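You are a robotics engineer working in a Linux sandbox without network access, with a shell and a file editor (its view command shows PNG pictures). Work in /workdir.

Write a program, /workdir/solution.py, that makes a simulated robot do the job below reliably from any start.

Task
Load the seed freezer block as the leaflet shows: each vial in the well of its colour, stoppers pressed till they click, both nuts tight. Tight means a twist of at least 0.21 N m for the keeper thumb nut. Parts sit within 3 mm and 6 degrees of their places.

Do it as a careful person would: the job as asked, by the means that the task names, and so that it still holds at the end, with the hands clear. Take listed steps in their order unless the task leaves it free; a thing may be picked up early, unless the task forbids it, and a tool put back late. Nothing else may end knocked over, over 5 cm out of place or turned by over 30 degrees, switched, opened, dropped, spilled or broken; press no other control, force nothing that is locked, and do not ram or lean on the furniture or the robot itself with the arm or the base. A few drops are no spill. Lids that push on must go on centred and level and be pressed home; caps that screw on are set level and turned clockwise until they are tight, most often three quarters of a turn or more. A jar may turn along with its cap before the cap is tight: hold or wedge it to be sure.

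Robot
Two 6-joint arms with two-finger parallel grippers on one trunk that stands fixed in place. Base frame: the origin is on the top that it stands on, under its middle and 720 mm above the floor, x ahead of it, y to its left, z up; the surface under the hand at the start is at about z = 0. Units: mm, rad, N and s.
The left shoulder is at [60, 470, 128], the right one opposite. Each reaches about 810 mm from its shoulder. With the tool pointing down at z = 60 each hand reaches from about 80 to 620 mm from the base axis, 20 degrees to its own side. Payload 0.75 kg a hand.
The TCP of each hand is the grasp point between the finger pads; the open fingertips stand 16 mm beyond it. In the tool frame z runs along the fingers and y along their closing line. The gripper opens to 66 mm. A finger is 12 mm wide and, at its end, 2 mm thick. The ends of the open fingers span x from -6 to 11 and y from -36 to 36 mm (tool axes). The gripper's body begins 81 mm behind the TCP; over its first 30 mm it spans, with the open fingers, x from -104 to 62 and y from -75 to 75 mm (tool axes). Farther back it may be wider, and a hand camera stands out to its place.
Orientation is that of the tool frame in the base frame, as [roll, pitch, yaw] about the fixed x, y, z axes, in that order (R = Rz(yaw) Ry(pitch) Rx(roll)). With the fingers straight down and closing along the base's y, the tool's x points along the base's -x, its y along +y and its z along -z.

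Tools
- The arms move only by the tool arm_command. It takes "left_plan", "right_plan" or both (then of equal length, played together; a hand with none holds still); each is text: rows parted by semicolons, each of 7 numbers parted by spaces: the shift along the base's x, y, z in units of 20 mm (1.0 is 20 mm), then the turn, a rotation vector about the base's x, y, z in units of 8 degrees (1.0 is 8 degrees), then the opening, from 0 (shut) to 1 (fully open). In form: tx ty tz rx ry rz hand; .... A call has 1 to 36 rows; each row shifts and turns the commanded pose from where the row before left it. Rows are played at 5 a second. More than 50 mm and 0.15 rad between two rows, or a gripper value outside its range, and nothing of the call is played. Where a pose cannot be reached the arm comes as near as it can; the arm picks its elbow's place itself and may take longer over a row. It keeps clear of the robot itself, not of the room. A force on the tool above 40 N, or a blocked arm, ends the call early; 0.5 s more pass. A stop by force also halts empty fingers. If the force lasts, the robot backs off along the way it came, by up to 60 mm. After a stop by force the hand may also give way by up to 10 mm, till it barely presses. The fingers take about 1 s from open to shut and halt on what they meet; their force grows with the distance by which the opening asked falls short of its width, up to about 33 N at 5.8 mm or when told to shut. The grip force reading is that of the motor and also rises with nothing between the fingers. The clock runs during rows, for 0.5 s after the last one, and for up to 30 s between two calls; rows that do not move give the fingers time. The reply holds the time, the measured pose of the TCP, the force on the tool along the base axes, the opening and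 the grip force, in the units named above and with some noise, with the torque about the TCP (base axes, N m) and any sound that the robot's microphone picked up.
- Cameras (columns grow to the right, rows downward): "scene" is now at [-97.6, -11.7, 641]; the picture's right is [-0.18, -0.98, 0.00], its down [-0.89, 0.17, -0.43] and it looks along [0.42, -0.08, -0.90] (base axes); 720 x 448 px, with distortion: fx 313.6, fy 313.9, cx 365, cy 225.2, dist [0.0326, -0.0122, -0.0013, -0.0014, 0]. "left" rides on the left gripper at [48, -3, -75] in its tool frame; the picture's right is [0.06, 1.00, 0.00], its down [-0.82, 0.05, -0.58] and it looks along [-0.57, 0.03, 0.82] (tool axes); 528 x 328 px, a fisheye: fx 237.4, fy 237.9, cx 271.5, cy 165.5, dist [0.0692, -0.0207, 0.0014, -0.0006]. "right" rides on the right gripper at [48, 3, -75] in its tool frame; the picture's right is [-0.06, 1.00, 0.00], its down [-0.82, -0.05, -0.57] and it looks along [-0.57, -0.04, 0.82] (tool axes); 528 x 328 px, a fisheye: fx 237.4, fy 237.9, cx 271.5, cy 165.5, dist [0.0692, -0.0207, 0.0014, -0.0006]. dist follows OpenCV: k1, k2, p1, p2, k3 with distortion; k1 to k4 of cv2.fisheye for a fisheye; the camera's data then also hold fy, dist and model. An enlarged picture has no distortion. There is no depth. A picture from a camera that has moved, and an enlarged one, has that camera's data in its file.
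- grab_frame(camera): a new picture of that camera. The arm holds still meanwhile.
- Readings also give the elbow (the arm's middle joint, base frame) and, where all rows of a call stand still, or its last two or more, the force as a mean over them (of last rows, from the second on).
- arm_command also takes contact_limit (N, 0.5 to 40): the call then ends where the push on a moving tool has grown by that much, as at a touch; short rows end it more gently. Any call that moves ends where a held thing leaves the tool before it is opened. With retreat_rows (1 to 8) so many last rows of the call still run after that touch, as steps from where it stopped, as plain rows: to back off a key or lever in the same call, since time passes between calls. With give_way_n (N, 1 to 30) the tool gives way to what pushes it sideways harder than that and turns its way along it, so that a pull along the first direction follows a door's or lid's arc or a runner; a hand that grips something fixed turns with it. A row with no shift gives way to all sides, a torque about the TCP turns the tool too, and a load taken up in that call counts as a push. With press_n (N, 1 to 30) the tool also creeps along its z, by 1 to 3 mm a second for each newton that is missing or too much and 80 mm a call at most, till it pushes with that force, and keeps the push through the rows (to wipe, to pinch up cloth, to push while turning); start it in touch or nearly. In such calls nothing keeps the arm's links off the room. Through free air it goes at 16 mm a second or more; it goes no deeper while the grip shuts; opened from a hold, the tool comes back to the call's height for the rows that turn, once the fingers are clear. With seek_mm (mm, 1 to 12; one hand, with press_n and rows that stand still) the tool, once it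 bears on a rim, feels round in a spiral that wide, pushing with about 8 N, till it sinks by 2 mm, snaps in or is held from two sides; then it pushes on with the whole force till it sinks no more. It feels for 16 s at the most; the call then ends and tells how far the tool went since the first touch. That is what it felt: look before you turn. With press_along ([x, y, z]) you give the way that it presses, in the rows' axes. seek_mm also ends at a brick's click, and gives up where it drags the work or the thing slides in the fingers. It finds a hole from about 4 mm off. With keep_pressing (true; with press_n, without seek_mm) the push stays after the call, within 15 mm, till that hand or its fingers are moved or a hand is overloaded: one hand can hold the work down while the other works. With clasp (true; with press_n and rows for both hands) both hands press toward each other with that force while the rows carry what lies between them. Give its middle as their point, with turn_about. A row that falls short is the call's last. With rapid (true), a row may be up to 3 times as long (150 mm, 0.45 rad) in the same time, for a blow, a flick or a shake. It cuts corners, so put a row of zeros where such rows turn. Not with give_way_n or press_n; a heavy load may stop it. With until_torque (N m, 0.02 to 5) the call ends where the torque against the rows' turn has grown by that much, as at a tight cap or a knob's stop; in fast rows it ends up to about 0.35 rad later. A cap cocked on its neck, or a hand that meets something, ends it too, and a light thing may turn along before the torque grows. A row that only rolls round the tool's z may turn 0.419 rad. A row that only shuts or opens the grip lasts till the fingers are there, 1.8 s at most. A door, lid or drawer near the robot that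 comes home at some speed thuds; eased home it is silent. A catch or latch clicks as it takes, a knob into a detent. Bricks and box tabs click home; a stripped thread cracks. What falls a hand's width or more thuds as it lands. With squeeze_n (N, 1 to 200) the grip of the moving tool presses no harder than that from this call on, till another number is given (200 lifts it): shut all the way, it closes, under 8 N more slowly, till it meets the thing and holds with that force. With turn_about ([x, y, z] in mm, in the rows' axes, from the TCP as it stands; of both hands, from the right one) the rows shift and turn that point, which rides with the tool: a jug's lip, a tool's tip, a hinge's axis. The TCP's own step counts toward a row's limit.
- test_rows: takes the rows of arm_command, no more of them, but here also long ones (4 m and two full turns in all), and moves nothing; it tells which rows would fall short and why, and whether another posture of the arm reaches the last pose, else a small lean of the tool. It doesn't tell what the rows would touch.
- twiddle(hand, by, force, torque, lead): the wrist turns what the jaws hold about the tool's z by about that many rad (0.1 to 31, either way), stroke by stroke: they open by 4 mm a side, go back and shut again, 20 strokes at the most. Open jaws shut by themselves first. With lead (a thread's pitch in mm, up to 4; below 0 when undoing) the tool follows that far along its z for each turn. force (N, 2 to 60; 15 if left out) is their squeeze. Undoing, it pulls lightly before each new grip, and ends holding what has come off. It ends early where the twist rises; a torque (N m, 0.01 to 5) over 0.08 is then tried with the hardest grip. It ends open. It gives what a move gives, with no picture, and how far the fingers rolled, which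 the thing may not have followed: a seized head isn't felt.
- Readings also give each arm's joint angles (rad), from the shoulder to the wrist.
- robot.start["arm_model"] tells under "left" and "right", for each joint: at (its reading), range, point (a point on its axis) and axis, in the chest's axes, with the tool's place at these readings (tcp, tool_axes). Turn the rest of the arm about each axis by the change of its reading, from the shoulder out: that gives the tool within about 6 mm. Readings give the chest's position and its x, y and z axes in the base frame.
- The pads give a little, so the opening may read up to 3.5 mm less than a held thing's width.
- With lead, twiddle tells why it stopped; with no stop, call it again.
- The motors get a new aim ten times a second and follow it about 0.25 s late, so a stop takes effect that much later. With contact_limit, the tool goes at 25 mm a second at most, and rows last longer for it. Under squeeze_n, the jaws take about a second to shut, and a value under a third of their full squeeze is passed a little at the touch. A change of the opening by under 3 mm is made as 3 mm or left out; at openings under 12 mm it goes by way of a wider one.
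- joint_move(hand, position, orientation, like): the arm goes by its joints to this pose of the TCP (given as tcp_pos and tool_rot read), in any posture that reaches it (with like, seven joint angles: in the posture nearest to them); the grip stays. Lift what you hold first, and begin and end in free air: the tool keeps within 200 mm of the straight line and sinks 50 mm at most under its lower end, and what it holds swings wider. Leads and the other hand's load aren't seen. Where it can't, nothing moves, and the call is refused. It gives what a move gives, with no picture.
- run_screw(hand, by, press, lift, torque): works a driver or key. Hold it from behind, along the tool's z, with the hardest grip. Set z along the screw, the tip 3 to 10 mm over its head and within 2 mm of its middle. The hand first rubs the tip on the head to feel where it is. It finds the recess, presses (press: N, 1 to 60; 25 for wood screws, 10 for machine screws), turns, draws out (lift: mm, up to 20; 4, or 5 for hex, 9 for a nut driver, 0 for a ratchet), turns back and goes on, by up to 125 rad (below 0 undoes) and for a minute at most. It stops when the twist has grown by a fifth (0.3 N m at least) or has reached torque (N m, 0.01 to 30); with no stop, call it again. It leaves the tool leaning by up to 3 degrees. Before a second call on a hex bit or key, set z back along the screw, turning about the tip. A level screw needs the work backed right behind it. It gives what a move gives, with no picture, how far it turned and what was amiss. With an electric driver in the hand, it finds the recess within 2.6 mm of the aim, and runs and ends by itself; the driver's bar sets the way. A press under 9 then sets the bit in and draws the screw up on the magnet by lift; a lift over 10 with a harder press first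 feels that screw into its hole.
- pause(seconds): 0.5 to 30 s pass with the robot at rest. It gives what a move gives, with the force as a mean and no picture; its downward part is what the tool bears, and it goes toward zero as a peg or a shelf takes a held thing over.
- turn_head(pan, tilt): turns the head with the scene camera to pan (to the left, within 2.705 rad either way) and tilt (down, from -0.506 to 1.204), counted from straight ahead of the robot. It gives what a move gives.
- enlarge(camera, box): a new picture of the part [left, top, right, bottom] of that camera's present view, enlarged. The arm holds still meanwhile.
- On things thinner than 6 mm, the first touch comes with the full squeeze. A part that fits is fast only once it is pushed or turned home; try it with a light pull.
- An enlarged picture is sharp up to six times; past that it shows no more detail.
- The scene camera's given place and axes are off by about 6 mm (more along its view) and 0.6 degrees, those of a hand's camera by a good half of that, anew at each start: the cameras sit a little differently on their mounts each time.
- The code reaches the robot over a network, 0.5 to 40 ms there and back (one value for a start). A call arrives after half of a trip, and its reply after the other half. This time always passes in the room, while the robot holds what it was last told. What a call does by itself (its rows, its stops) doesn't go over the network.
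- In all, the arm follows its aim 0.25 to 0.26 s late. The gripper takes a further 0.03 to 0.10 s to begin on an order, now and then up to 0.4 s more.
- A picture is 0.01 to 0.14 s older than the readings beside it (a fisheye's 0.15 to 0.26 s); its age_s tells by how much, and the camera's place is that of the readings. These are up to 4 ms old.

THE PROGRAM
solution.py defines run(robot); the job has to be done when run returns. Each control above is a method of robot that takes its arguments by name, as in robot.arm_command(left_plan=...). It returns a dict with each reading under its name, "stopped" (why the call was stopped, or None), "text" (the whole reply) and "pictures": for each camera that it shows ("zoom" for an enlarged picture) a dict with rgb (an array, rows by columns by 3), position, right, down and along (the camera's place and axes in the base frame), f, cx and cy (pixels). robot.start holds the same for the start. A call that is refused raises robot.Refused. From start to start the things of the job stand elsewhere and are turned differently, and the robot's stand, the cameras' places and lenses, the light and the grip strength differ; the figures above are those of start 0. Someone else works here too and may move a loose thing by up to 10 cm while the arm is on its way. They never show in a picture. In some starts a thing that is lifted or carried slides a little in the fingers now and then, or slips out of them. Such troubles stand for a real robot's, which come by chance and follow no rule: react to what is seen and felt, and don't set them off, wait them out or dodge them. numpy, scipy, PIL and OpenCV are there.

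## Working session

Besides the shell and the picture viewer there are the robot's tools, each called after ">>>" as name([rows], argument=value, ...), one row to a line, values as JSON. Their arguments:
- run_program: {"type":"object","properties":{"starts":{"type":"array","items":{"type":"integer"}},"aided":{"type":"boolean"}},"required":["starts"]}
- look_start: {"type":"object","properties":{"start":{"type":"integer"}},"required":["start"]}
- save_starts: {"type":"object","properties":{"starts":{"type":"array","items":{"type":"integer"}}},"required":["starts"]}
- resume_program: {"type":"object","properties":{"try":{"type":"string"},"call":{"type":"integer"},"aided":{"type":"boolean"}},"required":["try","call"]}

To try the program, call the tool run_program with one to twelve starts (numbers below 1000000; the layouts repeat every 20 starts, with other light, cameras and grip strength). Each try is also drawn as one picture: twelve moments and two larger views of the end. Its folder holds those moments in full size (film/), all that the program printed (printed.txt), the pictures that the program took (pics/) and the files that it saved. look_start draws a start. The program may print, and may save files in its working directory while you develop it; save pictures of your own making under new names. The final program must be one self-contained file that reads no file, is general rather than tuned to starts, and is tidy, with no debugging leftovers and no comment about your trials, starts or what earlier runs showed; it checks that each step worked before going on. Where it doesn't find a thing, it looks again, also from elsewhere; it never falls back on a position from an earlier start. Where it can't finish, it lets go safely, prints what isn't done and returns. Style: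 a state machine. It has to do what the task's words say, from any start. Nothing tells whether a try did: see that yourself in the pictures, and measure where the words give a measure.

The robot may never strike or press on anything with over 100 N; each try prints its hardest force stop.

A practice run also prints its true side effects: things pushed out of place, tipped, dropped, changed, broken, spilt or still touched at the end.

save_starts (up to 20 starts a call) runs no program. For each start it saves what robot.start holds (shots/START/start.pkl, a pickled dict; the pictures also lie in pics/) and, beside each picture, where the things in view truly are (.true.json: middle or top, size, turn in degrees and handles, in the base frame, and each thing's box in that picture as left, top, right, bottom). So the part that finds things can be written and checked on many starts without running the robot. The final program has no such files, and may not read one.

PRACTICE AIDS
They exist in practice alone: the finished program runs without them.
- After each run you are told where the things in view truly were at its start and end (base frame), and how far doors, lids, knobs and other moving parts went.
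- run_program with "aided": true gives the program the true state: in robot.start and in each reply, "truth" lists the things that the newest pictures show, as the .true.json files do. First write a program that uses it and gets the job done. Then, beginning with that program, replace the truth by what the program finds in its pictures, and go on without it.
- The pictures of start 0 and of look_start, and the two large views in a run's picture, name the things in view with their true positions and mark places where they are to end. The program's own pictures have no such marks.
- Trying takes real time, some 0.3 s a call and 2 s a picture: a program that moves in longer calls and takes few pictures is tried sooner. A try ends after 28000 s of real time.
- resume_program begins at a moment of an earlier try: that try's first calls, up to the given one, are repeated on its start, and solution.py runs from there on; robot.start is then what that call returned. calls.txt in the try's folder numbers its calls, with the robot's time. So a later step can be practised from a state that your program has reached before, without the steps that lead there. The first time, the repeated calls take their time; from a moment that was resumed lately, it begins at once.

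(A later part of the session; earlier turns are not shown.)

```bash
cd /workdir && wc -l src/*.py dev/*.py && ls runs | tail -20
```

```text
   196 src/00_head.py
    72 src/10_kin.py
   107 src/20_view.py
    26 src/25_head.py
   245 src/30_edges.py
   171 src/40_arm.py
    54 src/45_calib.py
   130 src/50_world.py
   225 src/55_scan.py
   281 src/60_plan.py
   174 src/70_hand.py
   392 src/80_job.py
    22 dev/an1.py
    15 dev/an2.py
    33 dev/an3.py
    33 dev/an3b.py
    18 dev/an4.py
     8 dev/an5.py
     7 dev/an6.py
    41 dev/base0.py
    27 dev/cam0.py
    25 dev/e1.py
    25 dev/e10.py
     8 dev/e11.py
    20 dev/e12.py
    11 dev/e2.py
    21 dev/e3.py
    30 dev/e4.py
    42 dev/e5.py
    16 dev/e6.py
    33 dev/e7.py
    32 dev/e8.py
    17 dev/e9.py
    43 dev/hooks.py
    75 dev/hooks_old.py
    10 dev/kin0.py
    16 dev/lib.py
    54 dev/ring0.py
    10 dev/s1.py
    17 dev/show.py
     9 dev/slides.py
    14 dev/slips.py
     4 dev/sub.py
     8 dev/sv.py
     7 dev/t1.py
    13 dev/t10.py
    20 dev/t11.py
    21 dev/t12.py
    13 dev/t13.py
    16 dev/t14.py
    15 dev/t15.py
    33 dev/t2.py
    21 dev/t3.py
     7 dev/t4.py
    34 dev/t5.py
    17 dev/t6.py
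    10 dev/t7.py
    25 dev/t8.py
    11 dev/t9.py
    85 dev/trace.py
  3165 total
022_start33
022_start34
022_start35
022_start36
022_start37
022_start38
022_start39
023_start31
023_start32
023_start35
024_start1
026_start1
026_start3
027_start0
027_start1
027_start3
027_start5
027_start6
027_start7
028_start0
```

```bash
cd /workdir && cat src/00_head.py src/10_kin.py src/20_view.py src/25_head.py
```

```text
"""Loads the seed freezer block in the order of its leaflet.

The scene camera finds the things. Each arm calibrates itself on the coloured
rings of the block, and its hand camera then guides every grasp and every fit.
A state machine (class Job) moves one part at a time and checks it in place.

Units are mm, rad, N and s. A pose is a 4 x 4 matrix in the base frame.
"""
from contextlib import contextmanager, suppress
from copy import copy
from dataclasses import dataclass
from functools import partial
from itertools import islice

import cv2
import numpy as np
from scipy import ndimage
from scipy.spatial.transform import Rotation

# ---------------------------------------------------------------- the parts

BLOCK_HALF = np.array([127.0, 58.0])
BLOCK_TOP = 30.0
WELL_FLOOR = 10.0
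RING_RADIUS = 19.5
# In the order of the leaflet; the white well takes the cartridge.
WELLS = {"purple": (-69, 24), "orange": (-23, 24), "pink": (23, 24), "white": (69, 24),
         "red": (-69, -24), "blue": (-23, -24), "yellow": (23, -24), "green": (69, -24)}
COLOURS = [colour for colour in WELLS if colour != "white"]
STUDS = ((-112.0, 0.0), (112.0, 0.0))
STUD_SHOULDER = 84.5
STUD_TOP = 99.5
VIAL_HEIGHT = 62.0
LABEL_SPAN = (19.4, 55.4)
PLATE_HALF = np.array([127.0, 39.0])
PLATE_THICKNESS = 5.0
HANDLE_HALF = np.array([35.0, 7.0])
RACK_HALF = np.array([87.0, 50.0])
RACK_TOP = 20.0
RACK_FLOOR = 6.0
LEAFLET_HALF = np.array([212.0, 155.0])
LEAFLET_LEAN = 0.28

# Round parts as stacks of cylinders: (radius, lower end, upper end).
SHAPES = {"vial": ((12.0, 0.0, VIAL_HEIGHT),),
          "cartridge": ((12.0, 0.0, 72.5),),
          "stopper": ((8.8, 0.0, 8.9), (12.7, 8.9, 19.0)),
          "nut": ((8.0, 0.0, 5.0), (14.0, 5.0, 15.0))}
HEIGHTS = {"plate": 23.0, **{kind: shape[-1][2] for kind, shape in SHAPES.items()}}


@dataclass(frozen=True, eq=False)
class Step:
    """A part and its seat on the block."""
    kind: str
    colour: str
    place: tuple        # in the block's axes
    height: float       # of the part's underside when it has been set in
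    entry: float        # the height at which it begins to go in
    words: str

    @property
    def name(self):
        return f"{self.colour} {self.kind}" if self.colour else self.kind

    @property
    def seat(self):
        return pose((*self.place, self.height))

    @property
    def home(self):
        """The part's pose in the end; a nut has then run down its stud."""
        return pose((*self.place, NUT_SEATED if self.kind == "nut" else self.height))


NUT_SEATED = STUD_SHOULDER + PLATE_THICKNESS
STEPS = ([Step("vial", colour, well, WELL_FLOOR, BLOCK_TOP, f"the {colour} vial") if colour in COLOURS
          else Step("cartridge", None, well, WELL_FLOOR, BLOCK_TOP, "the cartridge") for colour, well in WELLS.items()]
         + [Step("stopper", None, WELLS[colour], 64.5, WELL_FLOOR + VIAL_HEIGHT, f"the {colour} vial's stopper")
            for colour in COLOURS]
         + [Step("plate", None, (0, 0), STUD_SHOULDER, STUD_TOP, "the keeper plate")]
         + [Step("nut", None, stud, 94.7, STUD_TOP, f"the {which} nut") for which, stud in zip(("first", "second"), STUDS)])

# Colours as the logarithms of red and of blue against green, in a light that gives the table this colour.
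TABLE_COLOUR = np.array([76.0, 100.0, 90.0])
GREY = np.array([0.03, -0.06])
TINTS = {"purple": (0.34, 0.46), "orange": (0.61, -0.9), "pink": (0.47, 0.06), "red": (1.06, -0.18),
         "blue": (-0.35, 0.38), "yellow": (0.21, -1.3), "green": (-0.37, -0.65)}
WOOD = (0.24, -0.5)

UP = np.array([0.0, 0.0, 1.0])


class Trouble(Exception):
    """A step went wrong in a way that a fresh look and a new attempt may mend."""


# ---------------------------------------------------------------- geometry

def turn(vector):
    """Rotation matrices from rotation vectors."""
    return Rotation.from_rotvec(vector).as_matrix()


def turn_vector(matrix):
    return Rotation.from_matrix(matrix).as_rotvec()


def about(axis, angle):
    """Rotation matrices about the x (0), y (1) or z (2) axis, for any array of angles."""
    angle = np.asarray(angle, float)
    i, j = (axis + 1) % 3, (axis + 2) % 3
    matrix = np.zeros(angle.shape + (3, 3))
    matrix[..., axis, axis] = 1
    matrix[..., i, i] = matrix[..., j, j] = np.cos(angle)
    matrix[..., j, i] = np.sin(angle)
    matrix[..., i, j] = -np.sin(angle)
    return matrix


def pose(position=(0, 0, 0), rotation=np.eye(3)):
    position, rotation = np.asarray(position, float), np.asarray(rotation, float)
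    matrix = np.zeros(np.broadcast_shapes(position.shape[:-1], rotation.shape[:-2]) + (4, 4))
    matrix[..., :3, :3] = rotation
    matrix[..., :3, 3] = position
    matrix[..., 3, 3] = 1
    return matrix


def flat_pose(x, y, yaw=0.0, z=0.0):
    return pose((x, y, z), about(2, yaw))


def small_pose(six):
    """The pose of a shift followed by a rotation vector."""
    return pose(six[..., :3], turn(six[..., 3:]))


def pose_vector(matrix):
    return np.concatenate([matrix[..., :3, 3], turn_vector(matrix[..., :3, :3])], -1)


def inverse(matrix):
    return np.linalg.inv(matrix)


def carry(matrix, points):
    """Points of a body in the frame that its pose is given in."""
    return np.asarray(points, float) @ np.swapaxes(matrix[..., :3, :3], -1, -2) + (
        matrix[..., None, :3, 3] if matrix.ndim > 2 else matrix[:3, 3])


def shifted(matrix, shift):
    return pose(matrix[..., :3, 3] + shift, matrix[..., :3, :3])


def unit(vectors):
    return vectors / (np.linalg.norm(vectors, axis=-1, keepdims=True) + 1e-12)


def wrap(angle):
    return (angle + np.pi) % (2 * np.pi) - np.pi


def yaw_of(matrix):
    return np.arctan2(matrix[1, 0], matrix[0, 0])


def lean_of(matrix):
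    """The angle between a body's axis and the vertical."""
    return np.arccos(np.clip(matrix[2, 2], -1, 1))


def levelled(where):
    return flat_pose(where[0, 3], where[1, 3], yaw_of(where), where[2, 3])


def apart(one, other):
    """How far two poses are apart, seen from above."""
    return np.linalg.norm((one - other)[:2, 3])


def tool_rotation(yaw, tilt):
    """Fingers down, then tilted about their closing line to point along the heading yaw."""
    return about(2, yaw) @ about(1, np.pi - np.asarray(tilt, float))


def line(start, end, step=10.0):
    """Poses along the straight way from one pose (left out) to another."""
    shift = end[:3, 3] - start[:3, 3]
    spin = turn_vector(end[:3, :3] @ start[:3, :3].T)
    count = max(1, int(np.ceil(max(np.linalg.norm(shift), 200 * np.linalg.norm(spin)) / step)))
    share = np.arange(1, count + 1)[:, None] / count
    return pose(start[:3, 3] + share * shift, turn(share * spin) @ start[:3, :3])


# ---------------------------------------------------------------- kinematics

class Kinematics:
    """An arm with the joints waist, shoulder, elbow, forearm roll, wrist pitch and wrist roll.

    The shoulder's angle counts from the vertical, and the elbow's from the stretched arm.
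    """

    LOWEST = np.array([-2.2, -1.55, 0.45, -1.4, 0.3, -2.85])
    HIGHEST = np.array([2.2, 1.36, 2.8, 1.4, 2.12, 2.85])

    def __init__(self, model, chest):
        points = np.array(model["point"], float)
        self.shoulder = points[1] + [0, 0, chest[2]]
        self.upper = np.linalg.norm(points[3] - points[1])
        self.fore = np.linalg.norm(points[5] - points[3])
        self.hand = np.linalg.norm(np.array(model["tcp"]) - points[5])

    def links(self, q):
        """The places of the elbow and the wrist, and the pose of the tool."""
        a, b, c, d, e, f = np.moveaxis(np.asarray(q, float), -1, 0)
        waist = about(2, a)
        forearm = waist @ about(1, b + c)
        elbow = self.shoulder + self.upper * (waist @ about(1, b))[..., 2]
        wrist = elbow + self.fore * forearm[..., 2]
        tool = forearm @ about(2, d) @ about(1, e) @ about(2, f)
        return elbow, wrist, pose(wrist + self.hand * tool[..., 2], tool)

    def tool(self, q):
        return self.links(q)[2]

    def joints(self, tool):
        """Joint angles for tool poses; a pose too far away gives a stretched elbow."""
        rotation = tool[..., :3, :3]
        x, y, z = np.moveaxis(tool[..., :3, 3] - self.hand * rotation[..., 2] - self.shoulder, -1, 0)
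        a, out = np.arctan2(y, x), np.hypot(x, y)
        bend = (out ** 2 + z ** 2 - self.upper ** 2 - self.fore ** 2) / (2 * self.upper * self.fore)
        c = np.arccos(np.clip(bend, -1, 1))
        b = np.arctan2(out, z) - np.arctan2(self.fore * np.sin(c), self.upper + self.fore * np.cos(c))
        rest = np.swapaxes(about(2, a) @ about(1, b + c), -1, -2) @ rotation
        return np.stack([a, b, c, np.arctan2(rest[..., 1, 2], rest[..., 0, 2]),
                         np.arccos(np.clip(rest[..., 2, 2], -1, 1)),
                         np.arctan2(rest[..., 2, 1], -rest[..., 2, 0])], -1)

    def slack(self, q):
        """How far the joints are from the ends of their working range."""
        return np.minimum(q - self.LOWEST, self.HIGHEST - q).min(-1)

    def axes(self, q):
        """The direction of each joint's axis and a point on it."""
        q = np.asarray(q, float)
        elbow, wrist, tool = self.links(q)
        waist = about(2, q[..., 0])
        forearm = waist @ about(1, q[..., 1] + q[..., 2])
        shoulder = np.broadcast_to(self.shoulder, wrist.shape)
        directions = [waist[..., 2], waist[..., 1], waist[..., 1], forearm[..., 2],
                      (forearm @ about(2, q[..., 3]))[..., 1], tool[..., :3, 2]]
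        return np.stack(directions, -2), np.stack([shoulder, shoulder, elbow, wrist, wrist, wrist], -2)

    def torques(self, q, point, force):
        """The joint torques (N m) of a force at a point of the tool."""
        directions, points = self.axes(q)
        return (np.cross(point[..., None, :] - points, force) * directions).sum(-1) / 1000

    def weight_torques(self, q):
        elbow, wrist, tool = self.links(q)
        hand = tool[..., :3, 3] + tool[..., :3, :3] @ np.array([-15.0, 0.0, -110.0])
        return (self.torques(q, hand, -9 * UP)
                + self.torques(q, (elbow + wrist) / 2, -9 * UP) * [0, 1, 1, 0, 0, 0]
                + self.torques(q, (elbow + self.shoulder) / 2, -8 * UP) * [0, 1, 0, 0, 0, 0])


# ---------------------------------------------------------------- pictures

def camera_pose(picture):
    axes = np.column_stack([picture["right"], picture["down"], picture["along"]])
    u, _, v = np.linalg.svd(axes)
    return pose(picture["position"], u @ v)


def lens_pixels(picture, local):
    """Where points, given in a camera's axes, lie in its whole (not enlarged) picture."""
    x, y, z = np.moveaxis(np.asarray(local, float), -1, 0)
    k, side = picture["dist"], np.hypot(x, y) + 1e-9
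    if picture["model"] == "fisheye":
        angle = np.arctan2(side, z)
        scale = angle * (1 + k[0] * angle ** 2 + k[1] * angle ** 4) / side
    else:
        slope = np.minimum(side / np.maximum(z, 1e-3), 1.6)
        scale = slope * (1 + k[0] * slope ** 2 + k[1] * slope ** 4) / side
    return np.stack([picture["cx"] + picture["f"] * scale * x, picture["cy"] + picture["fy"] * scale * y], -1)


def box_around(picture, local, margin=4):
    """The part of a camera's picture that holds some points, for an enlargement."""
    pixels = lens_pixels(picture, local)
    size = np.array(picture["rgb"].shape[1::-1])
    low = np.clip(pixels.min(0) - margin, 0, size - 60)
    high = np.clip(pixels.max(0) + margin, low + 60, size)
    return [int(v) for v in (*low, *high)]


def sample(image, pixels):
    shape = pixels.shape[:-1]
    if not pixels.size:
        return np.zeros(shape + image.shape[2:], image.dtype)
    grid = pixels.reshape(-1, shape[-1], 2).astype(np.float32)
    values = cv2.remap(image, grid[..., 0], grid[..., 1], cv2.INTER_LINEAR, borderMode=cv2.BORDER_REPLICATE)
    return values.reshape(shape + image.shape[2:])


def chroma(rgb):
    """Colour without brightness: the logarithms of red and of blue against green."""
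    logs = np.log(np.asarray(rgb, np.float32) + 8)
    return np.stack([logs[..., 0] - logs[..., 1], logs[..., 2] - logs[..., 1]], -1)


class View:
    """An enlarged picture, which has no distortion, and the pose of its camera."""

    def __init__(self, picture, camera):
        self.rgb = cv2.GaussianBlur(picture["rgb"].astype(np.float32), (0, 0), 0.8)
        self.f, self.centre = picture["f"], np.array([picture["cx"], picture["cy"]]) - 0.5
        self.size = np.array(self.rgb.shape[1::-1])
        self.camera = camera
        self.covered = np.zeros(self.rgb.shape[:2], np.uint8)

    @property
    def eye(self):
        return self.camera[:3, 3]

    def local(self, points):
        return (np.asarray(points, float) - self.eye) @ self.camera[:3, :3]

    def pixels(self, points):
        local = self.local(points)
        return self.centre + self.f * local[..., :2] / np.maximum(local[..., 2:], 1.0)

    def inside(self, pixels, margin=3):
        return ((pixels > margin) & (pixels < self.size - 1 - margin)).all(-1)

    def colours(self, points):
        return sample(self.rgb, self.pixels(points))

    def outline(self, hulls, grow=0):
        """A mask of convex bodies, each given by points of its hull."""
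        mask = np.zeros_like(self.covered)
        for hull in hulls:
            if (self.local(hull)[:, 2] > 3).all():
                pixels = np.clip(self.pixels(hull), -20000, 20000)
                cv2.fillConvexPoly(mask, cv2.convexHull(pixels.round().astype(np.int32)), 1)
        return cv2.dilate(mask, np.ones((2 * grow + 1,) * 2, np.uint8)) if grow else mask

    def look_up(self, image, points, outside):
        """The values of an image of the picture's size at some points."""
        pixels = self.pixels(points)
        column, row = np.moveaxis(np.clip(pixels.round(), 0, self.size - 1).astype(np.int32), -1, 0)
        return np.where(self.inside(pixels), image[row, column], outside)

    def shows(self, points):
        return self.look_up(self.covered, points, 1) == 0


class HandView(View):
    """A view from between the fingers, past some solids."""

    RAY = np.cumsum(np.linspace(2.5, 8, 26))[:, None, None]

    def __init__(self, picture, camera, tool, width, solids):
        super().__init__(picture, camera)
        self.tool, self.width, self.solids = tool, width, [solid for solid in solids if not solid.clear]
        self.covered = self.outline([carry(tool, hull) for hull in finger_hulls(width)], 3)

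    def shows(self, points):
        between = np.abs(carry(inverse(self.tool), points)[:, 1]) < self.width / 2 + 2.5
        free = distance_to(self.solids, points + self.RAY * unit(self.eye - points), 2).min(0) > 1
        return free & np.where(between, self.inside(self.pixels(points)), super().shows(points))


def mosaic(whole, tiles):
    """One picture from enlarged parts of a whole one, each brought to the exposure of the whole."""
    f = min(tile["f"] for tile in tiles)
    low = f * np.min([-np.array([tile["cx"], tile["cy"]]) / tile["f"] for tile in tiles], 0)
    high = f * np.max([(np.array(tile["rgb"].shape[1::-1]) - [tile["cx"], tile["cy"]]) / tile["f"] for tile in tiles], 0)
    width, height = (high - low).astype(int)
    rgb = np.zeros((height, width, 3), np.float32)
    for tile in tiles:
        centre, scale = np.array([tile["cx"], tile["cy"]]), f / tile["f"]
        rows, columns = np.mgrid[:tile["rgb"].shape[0]:6, :tile["rgb"].shape[1]:6]
        rays = np.stack([columns - centre[0], rows - centre[1], np.full(rows.shape, tile["f"])], -1)
        ratios = (sample(whole["rgb"], lens_pixels(whole, rays)) + 1.0) / (tile["rgb"][rows, columns] + 1.0)
        placing = np.column_stack([scale * np.eye(2), scale * (0.5 - centre) - low - 0.5])
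        cv2.warpAffine((tile["rgb"] * np.median(ratios, (0, 1))).astype(np.float32), placing, (width, height), rgb,
                       borderMode=cv2.BORDER_TRANSPARENT)
    return dict(tiles[0], rgb=rgb, f=f, cx=-low[0], cy=-low[1])


def survey_picture(robot, pan):
    """A sharp picture of the table from the scene camera."""
    robot.turn_head(pan=pan, tilt=1.0)
    whole = robot.grab_frame(camera="scene")["pictures"]["scene"]
    boxes = [[left, top, left + 200, top + 125] for top in (60, 178, 296) for left in (75, 265, 455)]
    return mosaic(whole, [robot.enlarge(camera="scene", box=box)["pictures"]["zoom"] for box in boxes])
```

```bash
cd /workdir && cat src/60_plan.py src/70_hand.py
```

```text
# ---------------------------------------------------------------- planning

@dataclass(frozen=True)
class Grip:
    height: float       # of the part's point that comes between the pads
    depth: float        # of that point beyond the TCP
    width: float        # what the fingers read when they hold the part

    @property
    def opening(self):
        return self.width + 13


GRIPS = {"vial": Grip(46, 6, 22.6), "cartridge": Grip(54, 6, 22.6), "stopper": Grip(14, 8.5, 23.8),
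         "nut": Grip(11, 10.5, 26.2), "plate": Grip(17, 9, 13.0)}
CARRY_HEIGHT = 125.0    # of a part's underside
TILTS = (0.0, 0.15, -0.15, 0.3, -0.3, 0.42, -0.42, 0.52, -0.52, 0.62, -0.62, 0.72)
CLOCKWISE = -np.arange(48) * np.pi / 24
LEAST_ELBOW = 0.55
TOO_COSTLY = 60.0


def grip_pose(kind, tilt):
    """The pose of the tool in the axes of a part that it grips."""
    grip, rotation = GRIPS[kind], tool_rotation(0.0, tilt)
    return pose(grip.height * UP - rotation @ [2.5, 0, grip.depth], rotation)


def clear_of(kind):
    """How far above its grip on a part the hand is clear of that."""
    return HEIGHTS[kind] - GRIPS[kind].height + 26


def lattice(*ticks):
    return np.stack(np.meshgrid(*ticks), -1).reshape(-1, len(ticks))


BODY_POINTS = np.vstack([lattice(np.linspace(-104, 62, 10), np.linspace(-75, 75, 9), [-81.0]),
                         lattice(np.linspace(-104, 62, 7), np.linspace(-75, 75, 6), [-120.0]),
                         lattice(np.linspace(30, 70, 4), np.linspace(-22, 22, 4), [-60.0])])


def finger_points(width):
    z, back, front, thick = FINGER_SECTIONS[::-1].T
    return np.vstack([lattice(np.linspace(np.interp(at, z, back), np.interp(at, z, front), 4),
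                              np.outer((-1, 1), width / 2 + np.array([0, np.interp(at, z, thick)])).ravel(), [at])
                      for at in (16, 9, 2, -6, -14, -22, -31, -42, -56)])


def part_points(kind):
    """Points on the outside of a part."""
    if kind == "plate":
        return lattice(np.linspace(-1, 1, 22) * PLATE_HALF[0], np.linspace(-1, 1, 7) * PLATE_HALF[1], [0.0])
    return np.vstack([circle_points(radius, z, 8) for radius, *ends in SHAPES[kind] for z in ends])


def clearance(arm, tools, width, solids, load=np.zeros((0, 3))):
    """The room that is left around the hand, its load and the forearm, beyond what they may be off."""
    points = np.vstack([BODY_POINTS, finger_points(width), load])
    placed = carry(tools, points)
    room = distance_to(solids, placed, 40) - 1.5 - 0.04 * np.linalg.norm(points, axis=1)
    over_table = placed[..., :len(BODY_POINTS), 2] - 7
    barred = cylinder(flat_pose(*arm.kin.shoulder[:2]), 128, -50, 100)      # the robot keeps its fingers out of this
    off_base = distance_to([barred], carry(tools, finger_points(width)), 40)
    elbow, wrist, _ = arm.kin.links(arm.kin.joints(tools))
    forearm = wrist[..., None, :] + np.linspace(0, 0.8, 6)[:, None] * (elbow - wrist)[..., None, :]
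    return np.concatenate([room, over_table, off_base, distance_to(solids, forearm, 80) - 45], -1).min(-1)


def wrist_of(arm, tools):
    """The wrist's place as seen from the shoulder."""
    return tools[..., :3, 3] - arm.kin.hand * tools[..., :3, 2] - arm.kin.shoulder


def raised(arm, tools, rise):
    """Poses straight above others, or nearer to the shoulder where the arm is too short for that."""
    tools = shifted(tools, np.multiply.outer(rise, UP))
    wrist, kin = wrist_of(arm, tools), arm.kin
    longest = kin.upper ** 2 + kin.fore ** 2 + 2 * kin.upper * kin.fore * np.cos(LEAST_ELBOW)
    excess = np.hypot(wrist[..., 0], wrist[..., 1]) - np.sqrt(np.maximum(longest - wrist[..., 2] ** 2, 0))
    return shifted(tools, -unit(wrist * [1, 1, 0]) * np.maximum(excess, 0)[..., None])


def strain(arm, tools):
    """The cost of the postures for some poses; a stretched arm is hard to aim."""
    q = arm.kin.joints(tools)
    cost = (np.maximum(1.0 - q[..., 2], 0) / 0.22) ** 2 + (q[..., 3] / 0.7) ** 2 + 0.03 * q[..., 5] ** 2
    return np.where((arm.kin.slack(q) > 0.08) & (q[..., 2] > LEAST_ELBOW), cost, np.inf)


def ways_in(arm, part, where, grip, world):
    """The poses of a tool with some grip on a part at a pose, turned step by step about its axis, and their costs."""
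    tools = where @ pose(rotation=about(2, CLOCKWISE[::24] if part.kind == "plate" else CLOCKWISE)) @ grip
    costs = strain(arm, tools)
    fit = np.isfinite(costs)
    if fit.any():
        rises = (CARRY_HEIGHT - where[2, 3]) * np.array([0, 0.1, 0.25, 0.5, 1])
        way = raised(arm, tools[fit][:, None], rises)
        reached = arm.kin.slack(arm.kin.joints(way)).min(1) > 0.03
        room = clearance(arm, way, GRIPS[part.kind].opening, world.solids(without=[part])).min(1)
        costs[fit] += np.where(reached, 4 * np.exp(-room / 2.5), np.inf)
    for bad in world.bad_poses:
        costs += 6 * np.exp(-((pose_vector(inverse(bad) @ tools) / [25, 25, 25, 0.3, 0.3, 0.6]) ** 2).sum(1))
    return tools, costs


def ways_to_take(arm, part, grip, world):
    return ways_in(arm, part, part.pose, grip, world)


def ways_to_put(arm, part, where, grip, world):
    """As ways_in. A nut over the block must have room for its first turn as well."""
    tools, costs = ways_in(arm, part, where, grip, world)
    if part.kind == "nut" and where[2, 3] > BLOCK_TOP:
        costs = costs + 0.2 * np.max([np.roll(costs, -k) for k in range(8)], 0)
    return tools, costs


@dataclass
class Plan:
    """How one hand moves a part: to its seat, or to a spot on the table within the other hand's reach."""
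    cost: float
    hand: "Hand"
    part: Part
    grip: np.ndarray
    spot: np.ndarray = None


def plan_move(hands, part, target, world):
    """The cheapest way for one hand to take a part and, if a pose is given, to put it there."""
    best = Plan(np.inf, None, part, None)
    for tilt in TILTS:
        grip = grip_pose(part.kind, tilt)
        for hand in hands:
            cost = (tilt / (0.35 if tilt > 0 else 0.27)) ** 2
            if cost < best.cost:
                cost += ways_to_take(hand, part, grip, world)[1].min()
            if cost < best.cost and target is not None:
                cost += ways_to_put(hand, part, target, grip, world)[1].min()
            if cost < best.cost:
                best = Plan(cost, hand, part, grip)
    return best


def free_spots(part, world, ranking):
    """Flat poses with room for a part, in the order of a ranking of places, and well apart."""
    places = GRID[::8, ::8][ndimage.binary_erosion(world.table, iterations=25)[::8, ::8]]
    solids, given = world.solids(without=[part]), []
    yaws = np.arange(8) * np.pi / 8 if part.kind == "plate" else np.zeros(1)
    for place in places[np.argsort(ranking(places))]:
        if all(np.linalg.norm(place - other) > 40 for other in given):
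            spots = pose(place, about(2, yaws))
            roomy = spots[distance_to(solids, carry(spots, part_points(part.kind)), 40).min(1) > 32]
            given += [place] * bool(len(roomy))
            yield from roomy


@contextmanager
def moved(part, where):
    """Supposes a part to be elsewhere for a while."""
    real, part.pose = part.pose, where
    yield
    part.pose = real


def plan_relay(hands, part, seat, world):
    """The plan for moving a part to a spot from which it is easy to bring to its seat, with the cost of both."""
    def farther_shoulder(places):
        return np.max([np.linalg.norm(places - hand.kin.shoulder, axis=1) for hand in hands], 0)

    best = Plan(np.inf, None, part, None)
    for spot in islice(free_spots(part, world, farther_shoulder), 14 if part.kind == "plate" else 4):
        first = plan_move(hands, part, spot, world)
        if first.cost + 3 < best.cost:
            with moved(part, spot):
                cost = first.cost + 3 + plan_move(hands, part, seat, world).cost
            if cost < best.cost:
                best = Plan(cost, first.hand, part, first.grip, spot)
    return best


def plan_step(hands, part, seat, world):
    """The plan for bringing a part to its seat, or the first half of it if it must be set down on the way."""
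    direct = plan_move(hands, part, seat, world)
    return direct if direct.cost < 9 else min(direct, plan_relay(hands, part, seat, world), key=lambda plan: plan.cost)


def plan_clearing(hands, steps, world):
    """The plan for moving a part aside that would be hemmed in by the next step, or None."""
    loaded = copy(world)
    loaded.seated = world.seated + [Part(steps[0].kind, steps[0].home)]
    for part in world.loose:
        later = [step for step in steps[1:] if step.name == part.name]
        if later and distance_to(solids_of("block", world.block), part.middle, 200) < 130:
            cost = plan_move(hands, part, None, loaded).cost
            if cost > 12 and plan_move(hands, part, None, world).cost < cost - 3:
                plan = plan_relay(hands, part, world.block @ later[-1].seat, world)
                if plan.cost < TOO_COSTLY:
                    return plan
    return None


def plan_stroke(hands, nut, world):
    """The hand and the first pose for the longest clockwise turn of a nut on its stud."""
    best = (-np.inf, None, None)
    for hand in hands:
        for tilt in TILTS:
            tools, costs = ways_to_take(hand, nut, grip_pose("nut", tilt), world)
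            lengths = np.cumprod([np.roll(costs < 6, -k) for k in range(len(costs))], 0).sum(0)
            merits = np.where(lengths > 3, np.log(lengths + 1) - abs(tilt) - 0.08 * np.minimum(costs, 6), -np.inf)
            if merits.max() > best[0]:
                best = merits.max(), hand, tools[merits.argmax()]
    if best[1] is None:
        raise Trouble("neither hand has room to turn the nut")
    return best[1:]


def sweep(arm, start, goal):
    """Poses from one pose to another, with the wrist going round the shoulder. What is upright stays so."""
    (first, last), ends = arm.kin.joints(np.array([start, goal])), wrist_of(arm, np.array([start, goal]))
    spin = last[0] - first[0] - last[5] + first[5]
    rest = turn_vector(about(2, -spin) @ goal[:3, :3] @ start[:3, :3].T)
    radii = np.hypot(ends[:, 0], ends[:, 1])
    length = np.linalg.norm([radii.max() * (last[0] - first[0]), radii[1] - radii[0], ends[1, 2] - ends[0, 2]])
    count = int(max(length / 27, (abs(spin) + np.linalg.norm(rest)) / 0.1)) + 3
    share = 0.5 - 0.5 * np.cos(np.pi * np.arange(count + 1) / count)
    waist, radius, height = (a + share * (b - a) for a, b in ((first[0], last[0]), radii, ends[:, 2]))
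    rotations = about(2, share * spin) @ turn(share[:, None] * rest) @ start[:3, :3]
    wrists = arm.kin.shoulder + np.column_stack([radius * np.cos(waist), radius * np.sin(waist), height])
    return pose(wrists + arm.kin.hand * rotations[..., 2], rotations)


def route(arm, goal, width, solids, load):
    """A sweep to the goal, drawn in and lifted as far as needed to keep clear of things; None if none does."""
    plain = sweep(arm, arm.tool(), goal)
    bump = np.minimum(1.5 * np.sin(np.linspace(0, np.pi, len(plain))), 1)
    inward = -unit(wrist_of(arm, plain) * [1, 1, 0]) * bump[:, None]
    ends = clearance(arm, plain[[0, -1]], width, solids, load)
    wanted = np.minimum(8, np.where(np.arange(len(plain)) < len(plain) / 2, ends[0], ends[1]) - 1 + 9 * bump)
    best = (-5, None)
    for pull, rise in sorted(lattice([0, 30, 70, 120, 180, 250], [0, 25, 60]), key=sum):
        tools = raised(arm, shifted(plain, pull * inward), rise * bump)
        q = arm.kin.joints(tools)
        if arm.kin.slack(q[2:]).min() > -0.1 and np.abs(np.diff(q, axis=0)).max() < 1:
            spare = (clearance(arm, tools, width, solids, load) - wanted).min()
            if spare >= 0:
                return tools[1:]
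            if spare > best[0]:
                best = spare, tools[1:]
    return best[1]


def calibration_poses(arm, world, count, random):
    """Poses above the studs' height from which the hand camera sees the rings, chosen to tell the most."""
    block, n = world.block, 3000
    centre = block[:3, 3] + BLOCK_TOP * UP
    places = centre + np.column_stack([random.uniform(-220, 220, (n, 2)), random.uniform(120, 190, n)])
    heading = np.arctan2(*(places - arm.kin.shoulder)[:, 1::-1].T)
    rotations = (about(2, heading) @ about(0, random.uniform(-0.25, 0.25, n))
                 @ about(1, np.pi - random.uniform(-0.15, 0.45, n)) @ about(2, random.uniform(-2.4, 2.4, n)))
    tools = pose(places, rotations)
    q = arm.kin.joints(tools)
    rings = carry(block, [(*well, BLOCK_TOP) for well in WELLS.values()])
    local = carry(inverse(tools @ arm.mount), rings)
    pixels = lens_pixels(arm.lens, local) / arm.lens["rgb"].shape[1::-1]
    distance = np.linalg.norm(local.mean(1), axis=1)
    good = ((arm.kin.slack(q) > 0.05) & (q[:, 2] > 0.7) & (np.abs(pixels[..., 0] - 0.5) < 0.3).all(1)
            & (pixels[..., 1] > 0.03).all(1) & (pixels[..., 1] < 0.62).all(1) & (distance < 330))
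    good[good] = clearance(arm, tools[good], FULL_OPENING, world.solids()) > 25
    q, tools, distance = q[good], tools[good], distance[good]
    cameras = arm.true_camera(q, arm.USUAL)
    slopes = np.stack([pose_vector(inverse(block) @ arm.true_camera(q, arm.USUAL + 1e-3 * step) @ inverse(cameras) @ block)
                       for step in np.diag(arm.SPREAD)], -1) / 1e-3
    slopes /= np.array([0.4, 0.4, 0.5, 0.005, 0.005, 0.003])[:, None] * (distance / 200)[:, None, None] ** 2
    gains, known, chosen = np.swapaxes(slopes, 1, 2) @ slopes, np.eye(len(arm.SPREAD)), []
    for _ in range(min(count, len(q))):
        chosen.append(np.linalg.slogdet(known + gains)[1].argmax())
        known = known + gains[chosen[-1]]
    return tools[sorted(chosen, key=lambda i: q[i, 5])]


# ---------------------------------------------------------------- the hands

def between_pads(where):
    """The pose (tool axes) that flat pads give to a part near it; the part's y is their closing line."""
    across, up = np.array([0.0, 1.0, 0.0]), unit(where[:3, 2] * [1, 0, 1])
    return pose(where[:3, 3] * [1, 0, 1], np.column_stack([np.cross(across, up), across, up]))


class Hand(Arm):
    """An arm that finds its way among the things, and sees and holds parts."""

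    def __init__(self, robot, side):
        super().__init__(robot, side)
        self.world = None
        self.part = None        # what it holds
        self.held = None        # the pose of that in the tool's axes
        self.block = None       # the block's pose as this hand saw it last

    def load(self):
        return self.tool() @ self.held

    def aim_at(self, target):
        """The tool pose that has the held part at a pose, turned about its axis as it is now."""
        yaw = yaw_of(inverse(target) @ self.load())
        if self.part.kind == "plate":
            yaw = np.pi * np.round(yaw / np.pi)
        return target @ flat_pose(0, 0, yaw) @ inverse(self.held)

    def cheapest(self, tools, costs):
        """Of some poses, the best for the hand as it stands."""
        if costs.min() > TOO_COSTLY:
            raise Trouble(f"the {self.side} hand has no room")
        return tools[np.argmin(costs + 0.1 * np.abs(self.kin.joints(tools)[:, 5] - self.motors()[5]))]

    # motion

    def go(self, tools, **options):
        stopped = self.follow(tools, **options)
        if stopped:
            raise Trouble(f"the {self.side} arm was stopped: {stopped}")
        if np.linalg.norm((self.tool() - tools[-1])[:3, 3]) > 25:
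            raise Trouble(f"the {self.side} arm has fallen short")

    def travel(self, goal):
        load = carry(self.held, part_points(self.part.kind)) if self.part else np.zeros((0, 3))
        tools = route(self, goal, self.opening, self.world.solids(), load)
        if tools is None:
            raise Trouble(f"the {self.side} arm finds no free way")
        self.go(tools)

    def go_above(self, tool, rise):
        """Goes up or down over a pose, slowly where it is near."""
        ends = np.sqrt(np.maximum([self.tool()[2, 3] - tool[2, 3], rise], 0) + 4)
        rises = np.linspace(*ends, int(abs(ends[1] - ends[0]) / 1.1) + 2)[1:] ** 2 - 4
        self.go(raised(self, tool, rises))

    def lift(self):
        tool = self.tool()
        lowest = carry(self.load(), part_points(self.part.kind))[:, 2].min() if self.part else tool[2, 3] - 20
        if lowest < CARRY_HEIGHT - 8:
            self.go_above(tool, CARRY_HEIGHT - lowest)

    def park(self):
        rest = pose(self.kin.shoulder + [230, 0, 100], tool_rotation(0, 0))
        if apart(self.tool(), rest) > 20:
            self.lift()
            self.travel(rest)

    # holding

    def grips(self, kind):
        """Whether the fingers are shut on something of a part's width."""
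        return self.opening == 0 and abs(self.read("grip_width") - GRIPS[kind].width) < 3

    def holds_well(self):
        x, _, z = carry(self.held, GRIPS[self.part.kind].height * UP)
        return abs(x - 2.5) < 5 and z < 13.5

    def shut_on(self, part):
        self.open_to(0, 2)
        if not self.grips(part.kind):
            raise Trouble(f"the fingers have missed the {part.name}")
        self.part, self.held = part, between_pads(inverse(self.tool()) @ part.pose)

    def let_go(self):
        if self.part:
            self.part.pose = levelled(self.load())
        self.open_to(GRIPS[self.part.kind].opening if self.part else max(self.opening, 40), 2)
        self.part = self.held = None

    def bring_over(self, target):
        """Carries the held part to above a pose. Returns the tool's pose at that."""
        self.lift()
        goal = self.cheapest(*ways_to_put(self, self.part, target, inverse(self.held), self.world))
        self.travel(raised(self, goal, CARRY_HEIGHT - target[2, 3]))
        self.sight_load()
        return goal

    def bear_down(self, target):
        """Lowers the held part till it rests at a pose."""
        for force in (1.5, 3.5, 6):
            self.go(line(self.tool(), self.aim_at(shifted(target, -UP)), 3), push=-force * UP)
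            if self.load()[2, 3] < target[2, 3] + 1:
                break

    def set_down(self, spot):
        part = self.part
        self.go_above(self.aim_at(spot), 8)
        self.bear_down(shifted(spot, -1.5 * UP))
        self.let_go()
        part.pose[2, 3] = 0
        self.world.loose.append(part)
        self.lift()

    def put_aside(self):
        """Sets the held part down on the nearest free spot."""
        here, part = self.load()[:3, 3], self.part
        spots = free_spots(part, self.world, lambda places: np.linalg.norm(places - here, axis=1))
        for spot in islice(spots, 60):
            if ways_to_put(self, part, spot, inverse(self.held), self.world)[1].min() < 6:
                self.bring_over(spot)
                return self.set_down(spot)
        raise Trouble(f"there is no free spot for the {part.name}")

    # sight

    def scan(self, place, reach):
        """Looks for loose parts around a place."""
        view = self.look(place * [1, 1, 0] + box_hull((reach, reach), 0, 70))
        self.world.update(Scan(view, self.world, place, reach))

    def find(self, part, reach, rises=(0,)):
        """Where exactly a part stands that is expected at its pose, or so much higher; None if it isn't there."""
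        points = carry(part.pose, part_points(part.kind))
        view = self.look(np.vstack([points + shift for shift in box_hull((reach + 6, reach + 6), -3, 6 + max(rises))]),
                         self.world.solids(without=[part]))
        spread = [reach, reach, 1.5, 0.005, 0.005, 0.04 if part.kind == "plate" else 0.001]
        fit = best_fit(view, OUTLINES[part.name], part.pose, reach, spread, variants=pose(np.outer(rises, UP)))
        return levelled(fit.pose) if fit.share > 0.6 and fit.count > 30 else None

    def sight_load(self):
        """Measures how the part lies between the fingers, in which it may have slid and turned."""
        kind, where = self.part.kind, self.tool() @ between_pads(self.held)
        if not self.grips(kind):
            raise Trouble(f"the {self.part.name} has slipped out of the fingers")
        points = carry(where, part_points(kind))
        view = self.look(np.vstack([points + shift for shift in box_hull((12, 12), -12, 12)]), self.world.solids())
        pivot, plane = pose(GRIPS[kind].height * UP), self.tool()[:3, [0, 2]].T
        spread = [3, 0.8, 3, 0.015, 0.05, 0.015 if kind == "plate" else 0.001]
        for reach, turns in ((5, (0, -0.06, 0.06)), (12, (0, -0.1, 0.1, -0.2, 0.2, -0.3, 0.3))):
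            variants = pivot @ pose(rotation=about(1, turns)) @ inverse(pivot)
            fit = best_fit(view, OUTLINES[self.part.name], where, reach, spread, plane, variants)
            if fit.share > 0.5:
                self.held = inverse(self.tool()) @ fit.pose
                return
        raise Trouble(f"the {self.part.name} isn't seen in the hand")

    def sight_block(self, outline, reach, spread):
        block = self.world.block
        solids = self.world.solids(without=["block"]) + (solids_of(self.part.kind, self.load()) if self.part else [])
        view = self.look(carry(block, box_hull(BLOCK_HALF + reach, BLOCK_TOP, BLOCK_TOP + 20)), solids)
        return view, best_fit(view, outline, block, reach, spread)

    def find_block(self):
        """Measures the block's pose from where the hand is."""
        for reach in (4, 25):
            _, fit = self.sight_block(block_outline, reach, [reach, reach, 2, 0.004, 0.004, 0.004 * reach])
            if fit.share > 0.55 and fit.count > 40:
                self.block = fit.pose
                self.world.places["block"] = flat_pose(*fit.pose[:2, 3], yaw_of(fit.pose))
                return
        raise Trouble("the block isn't where it was")
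```

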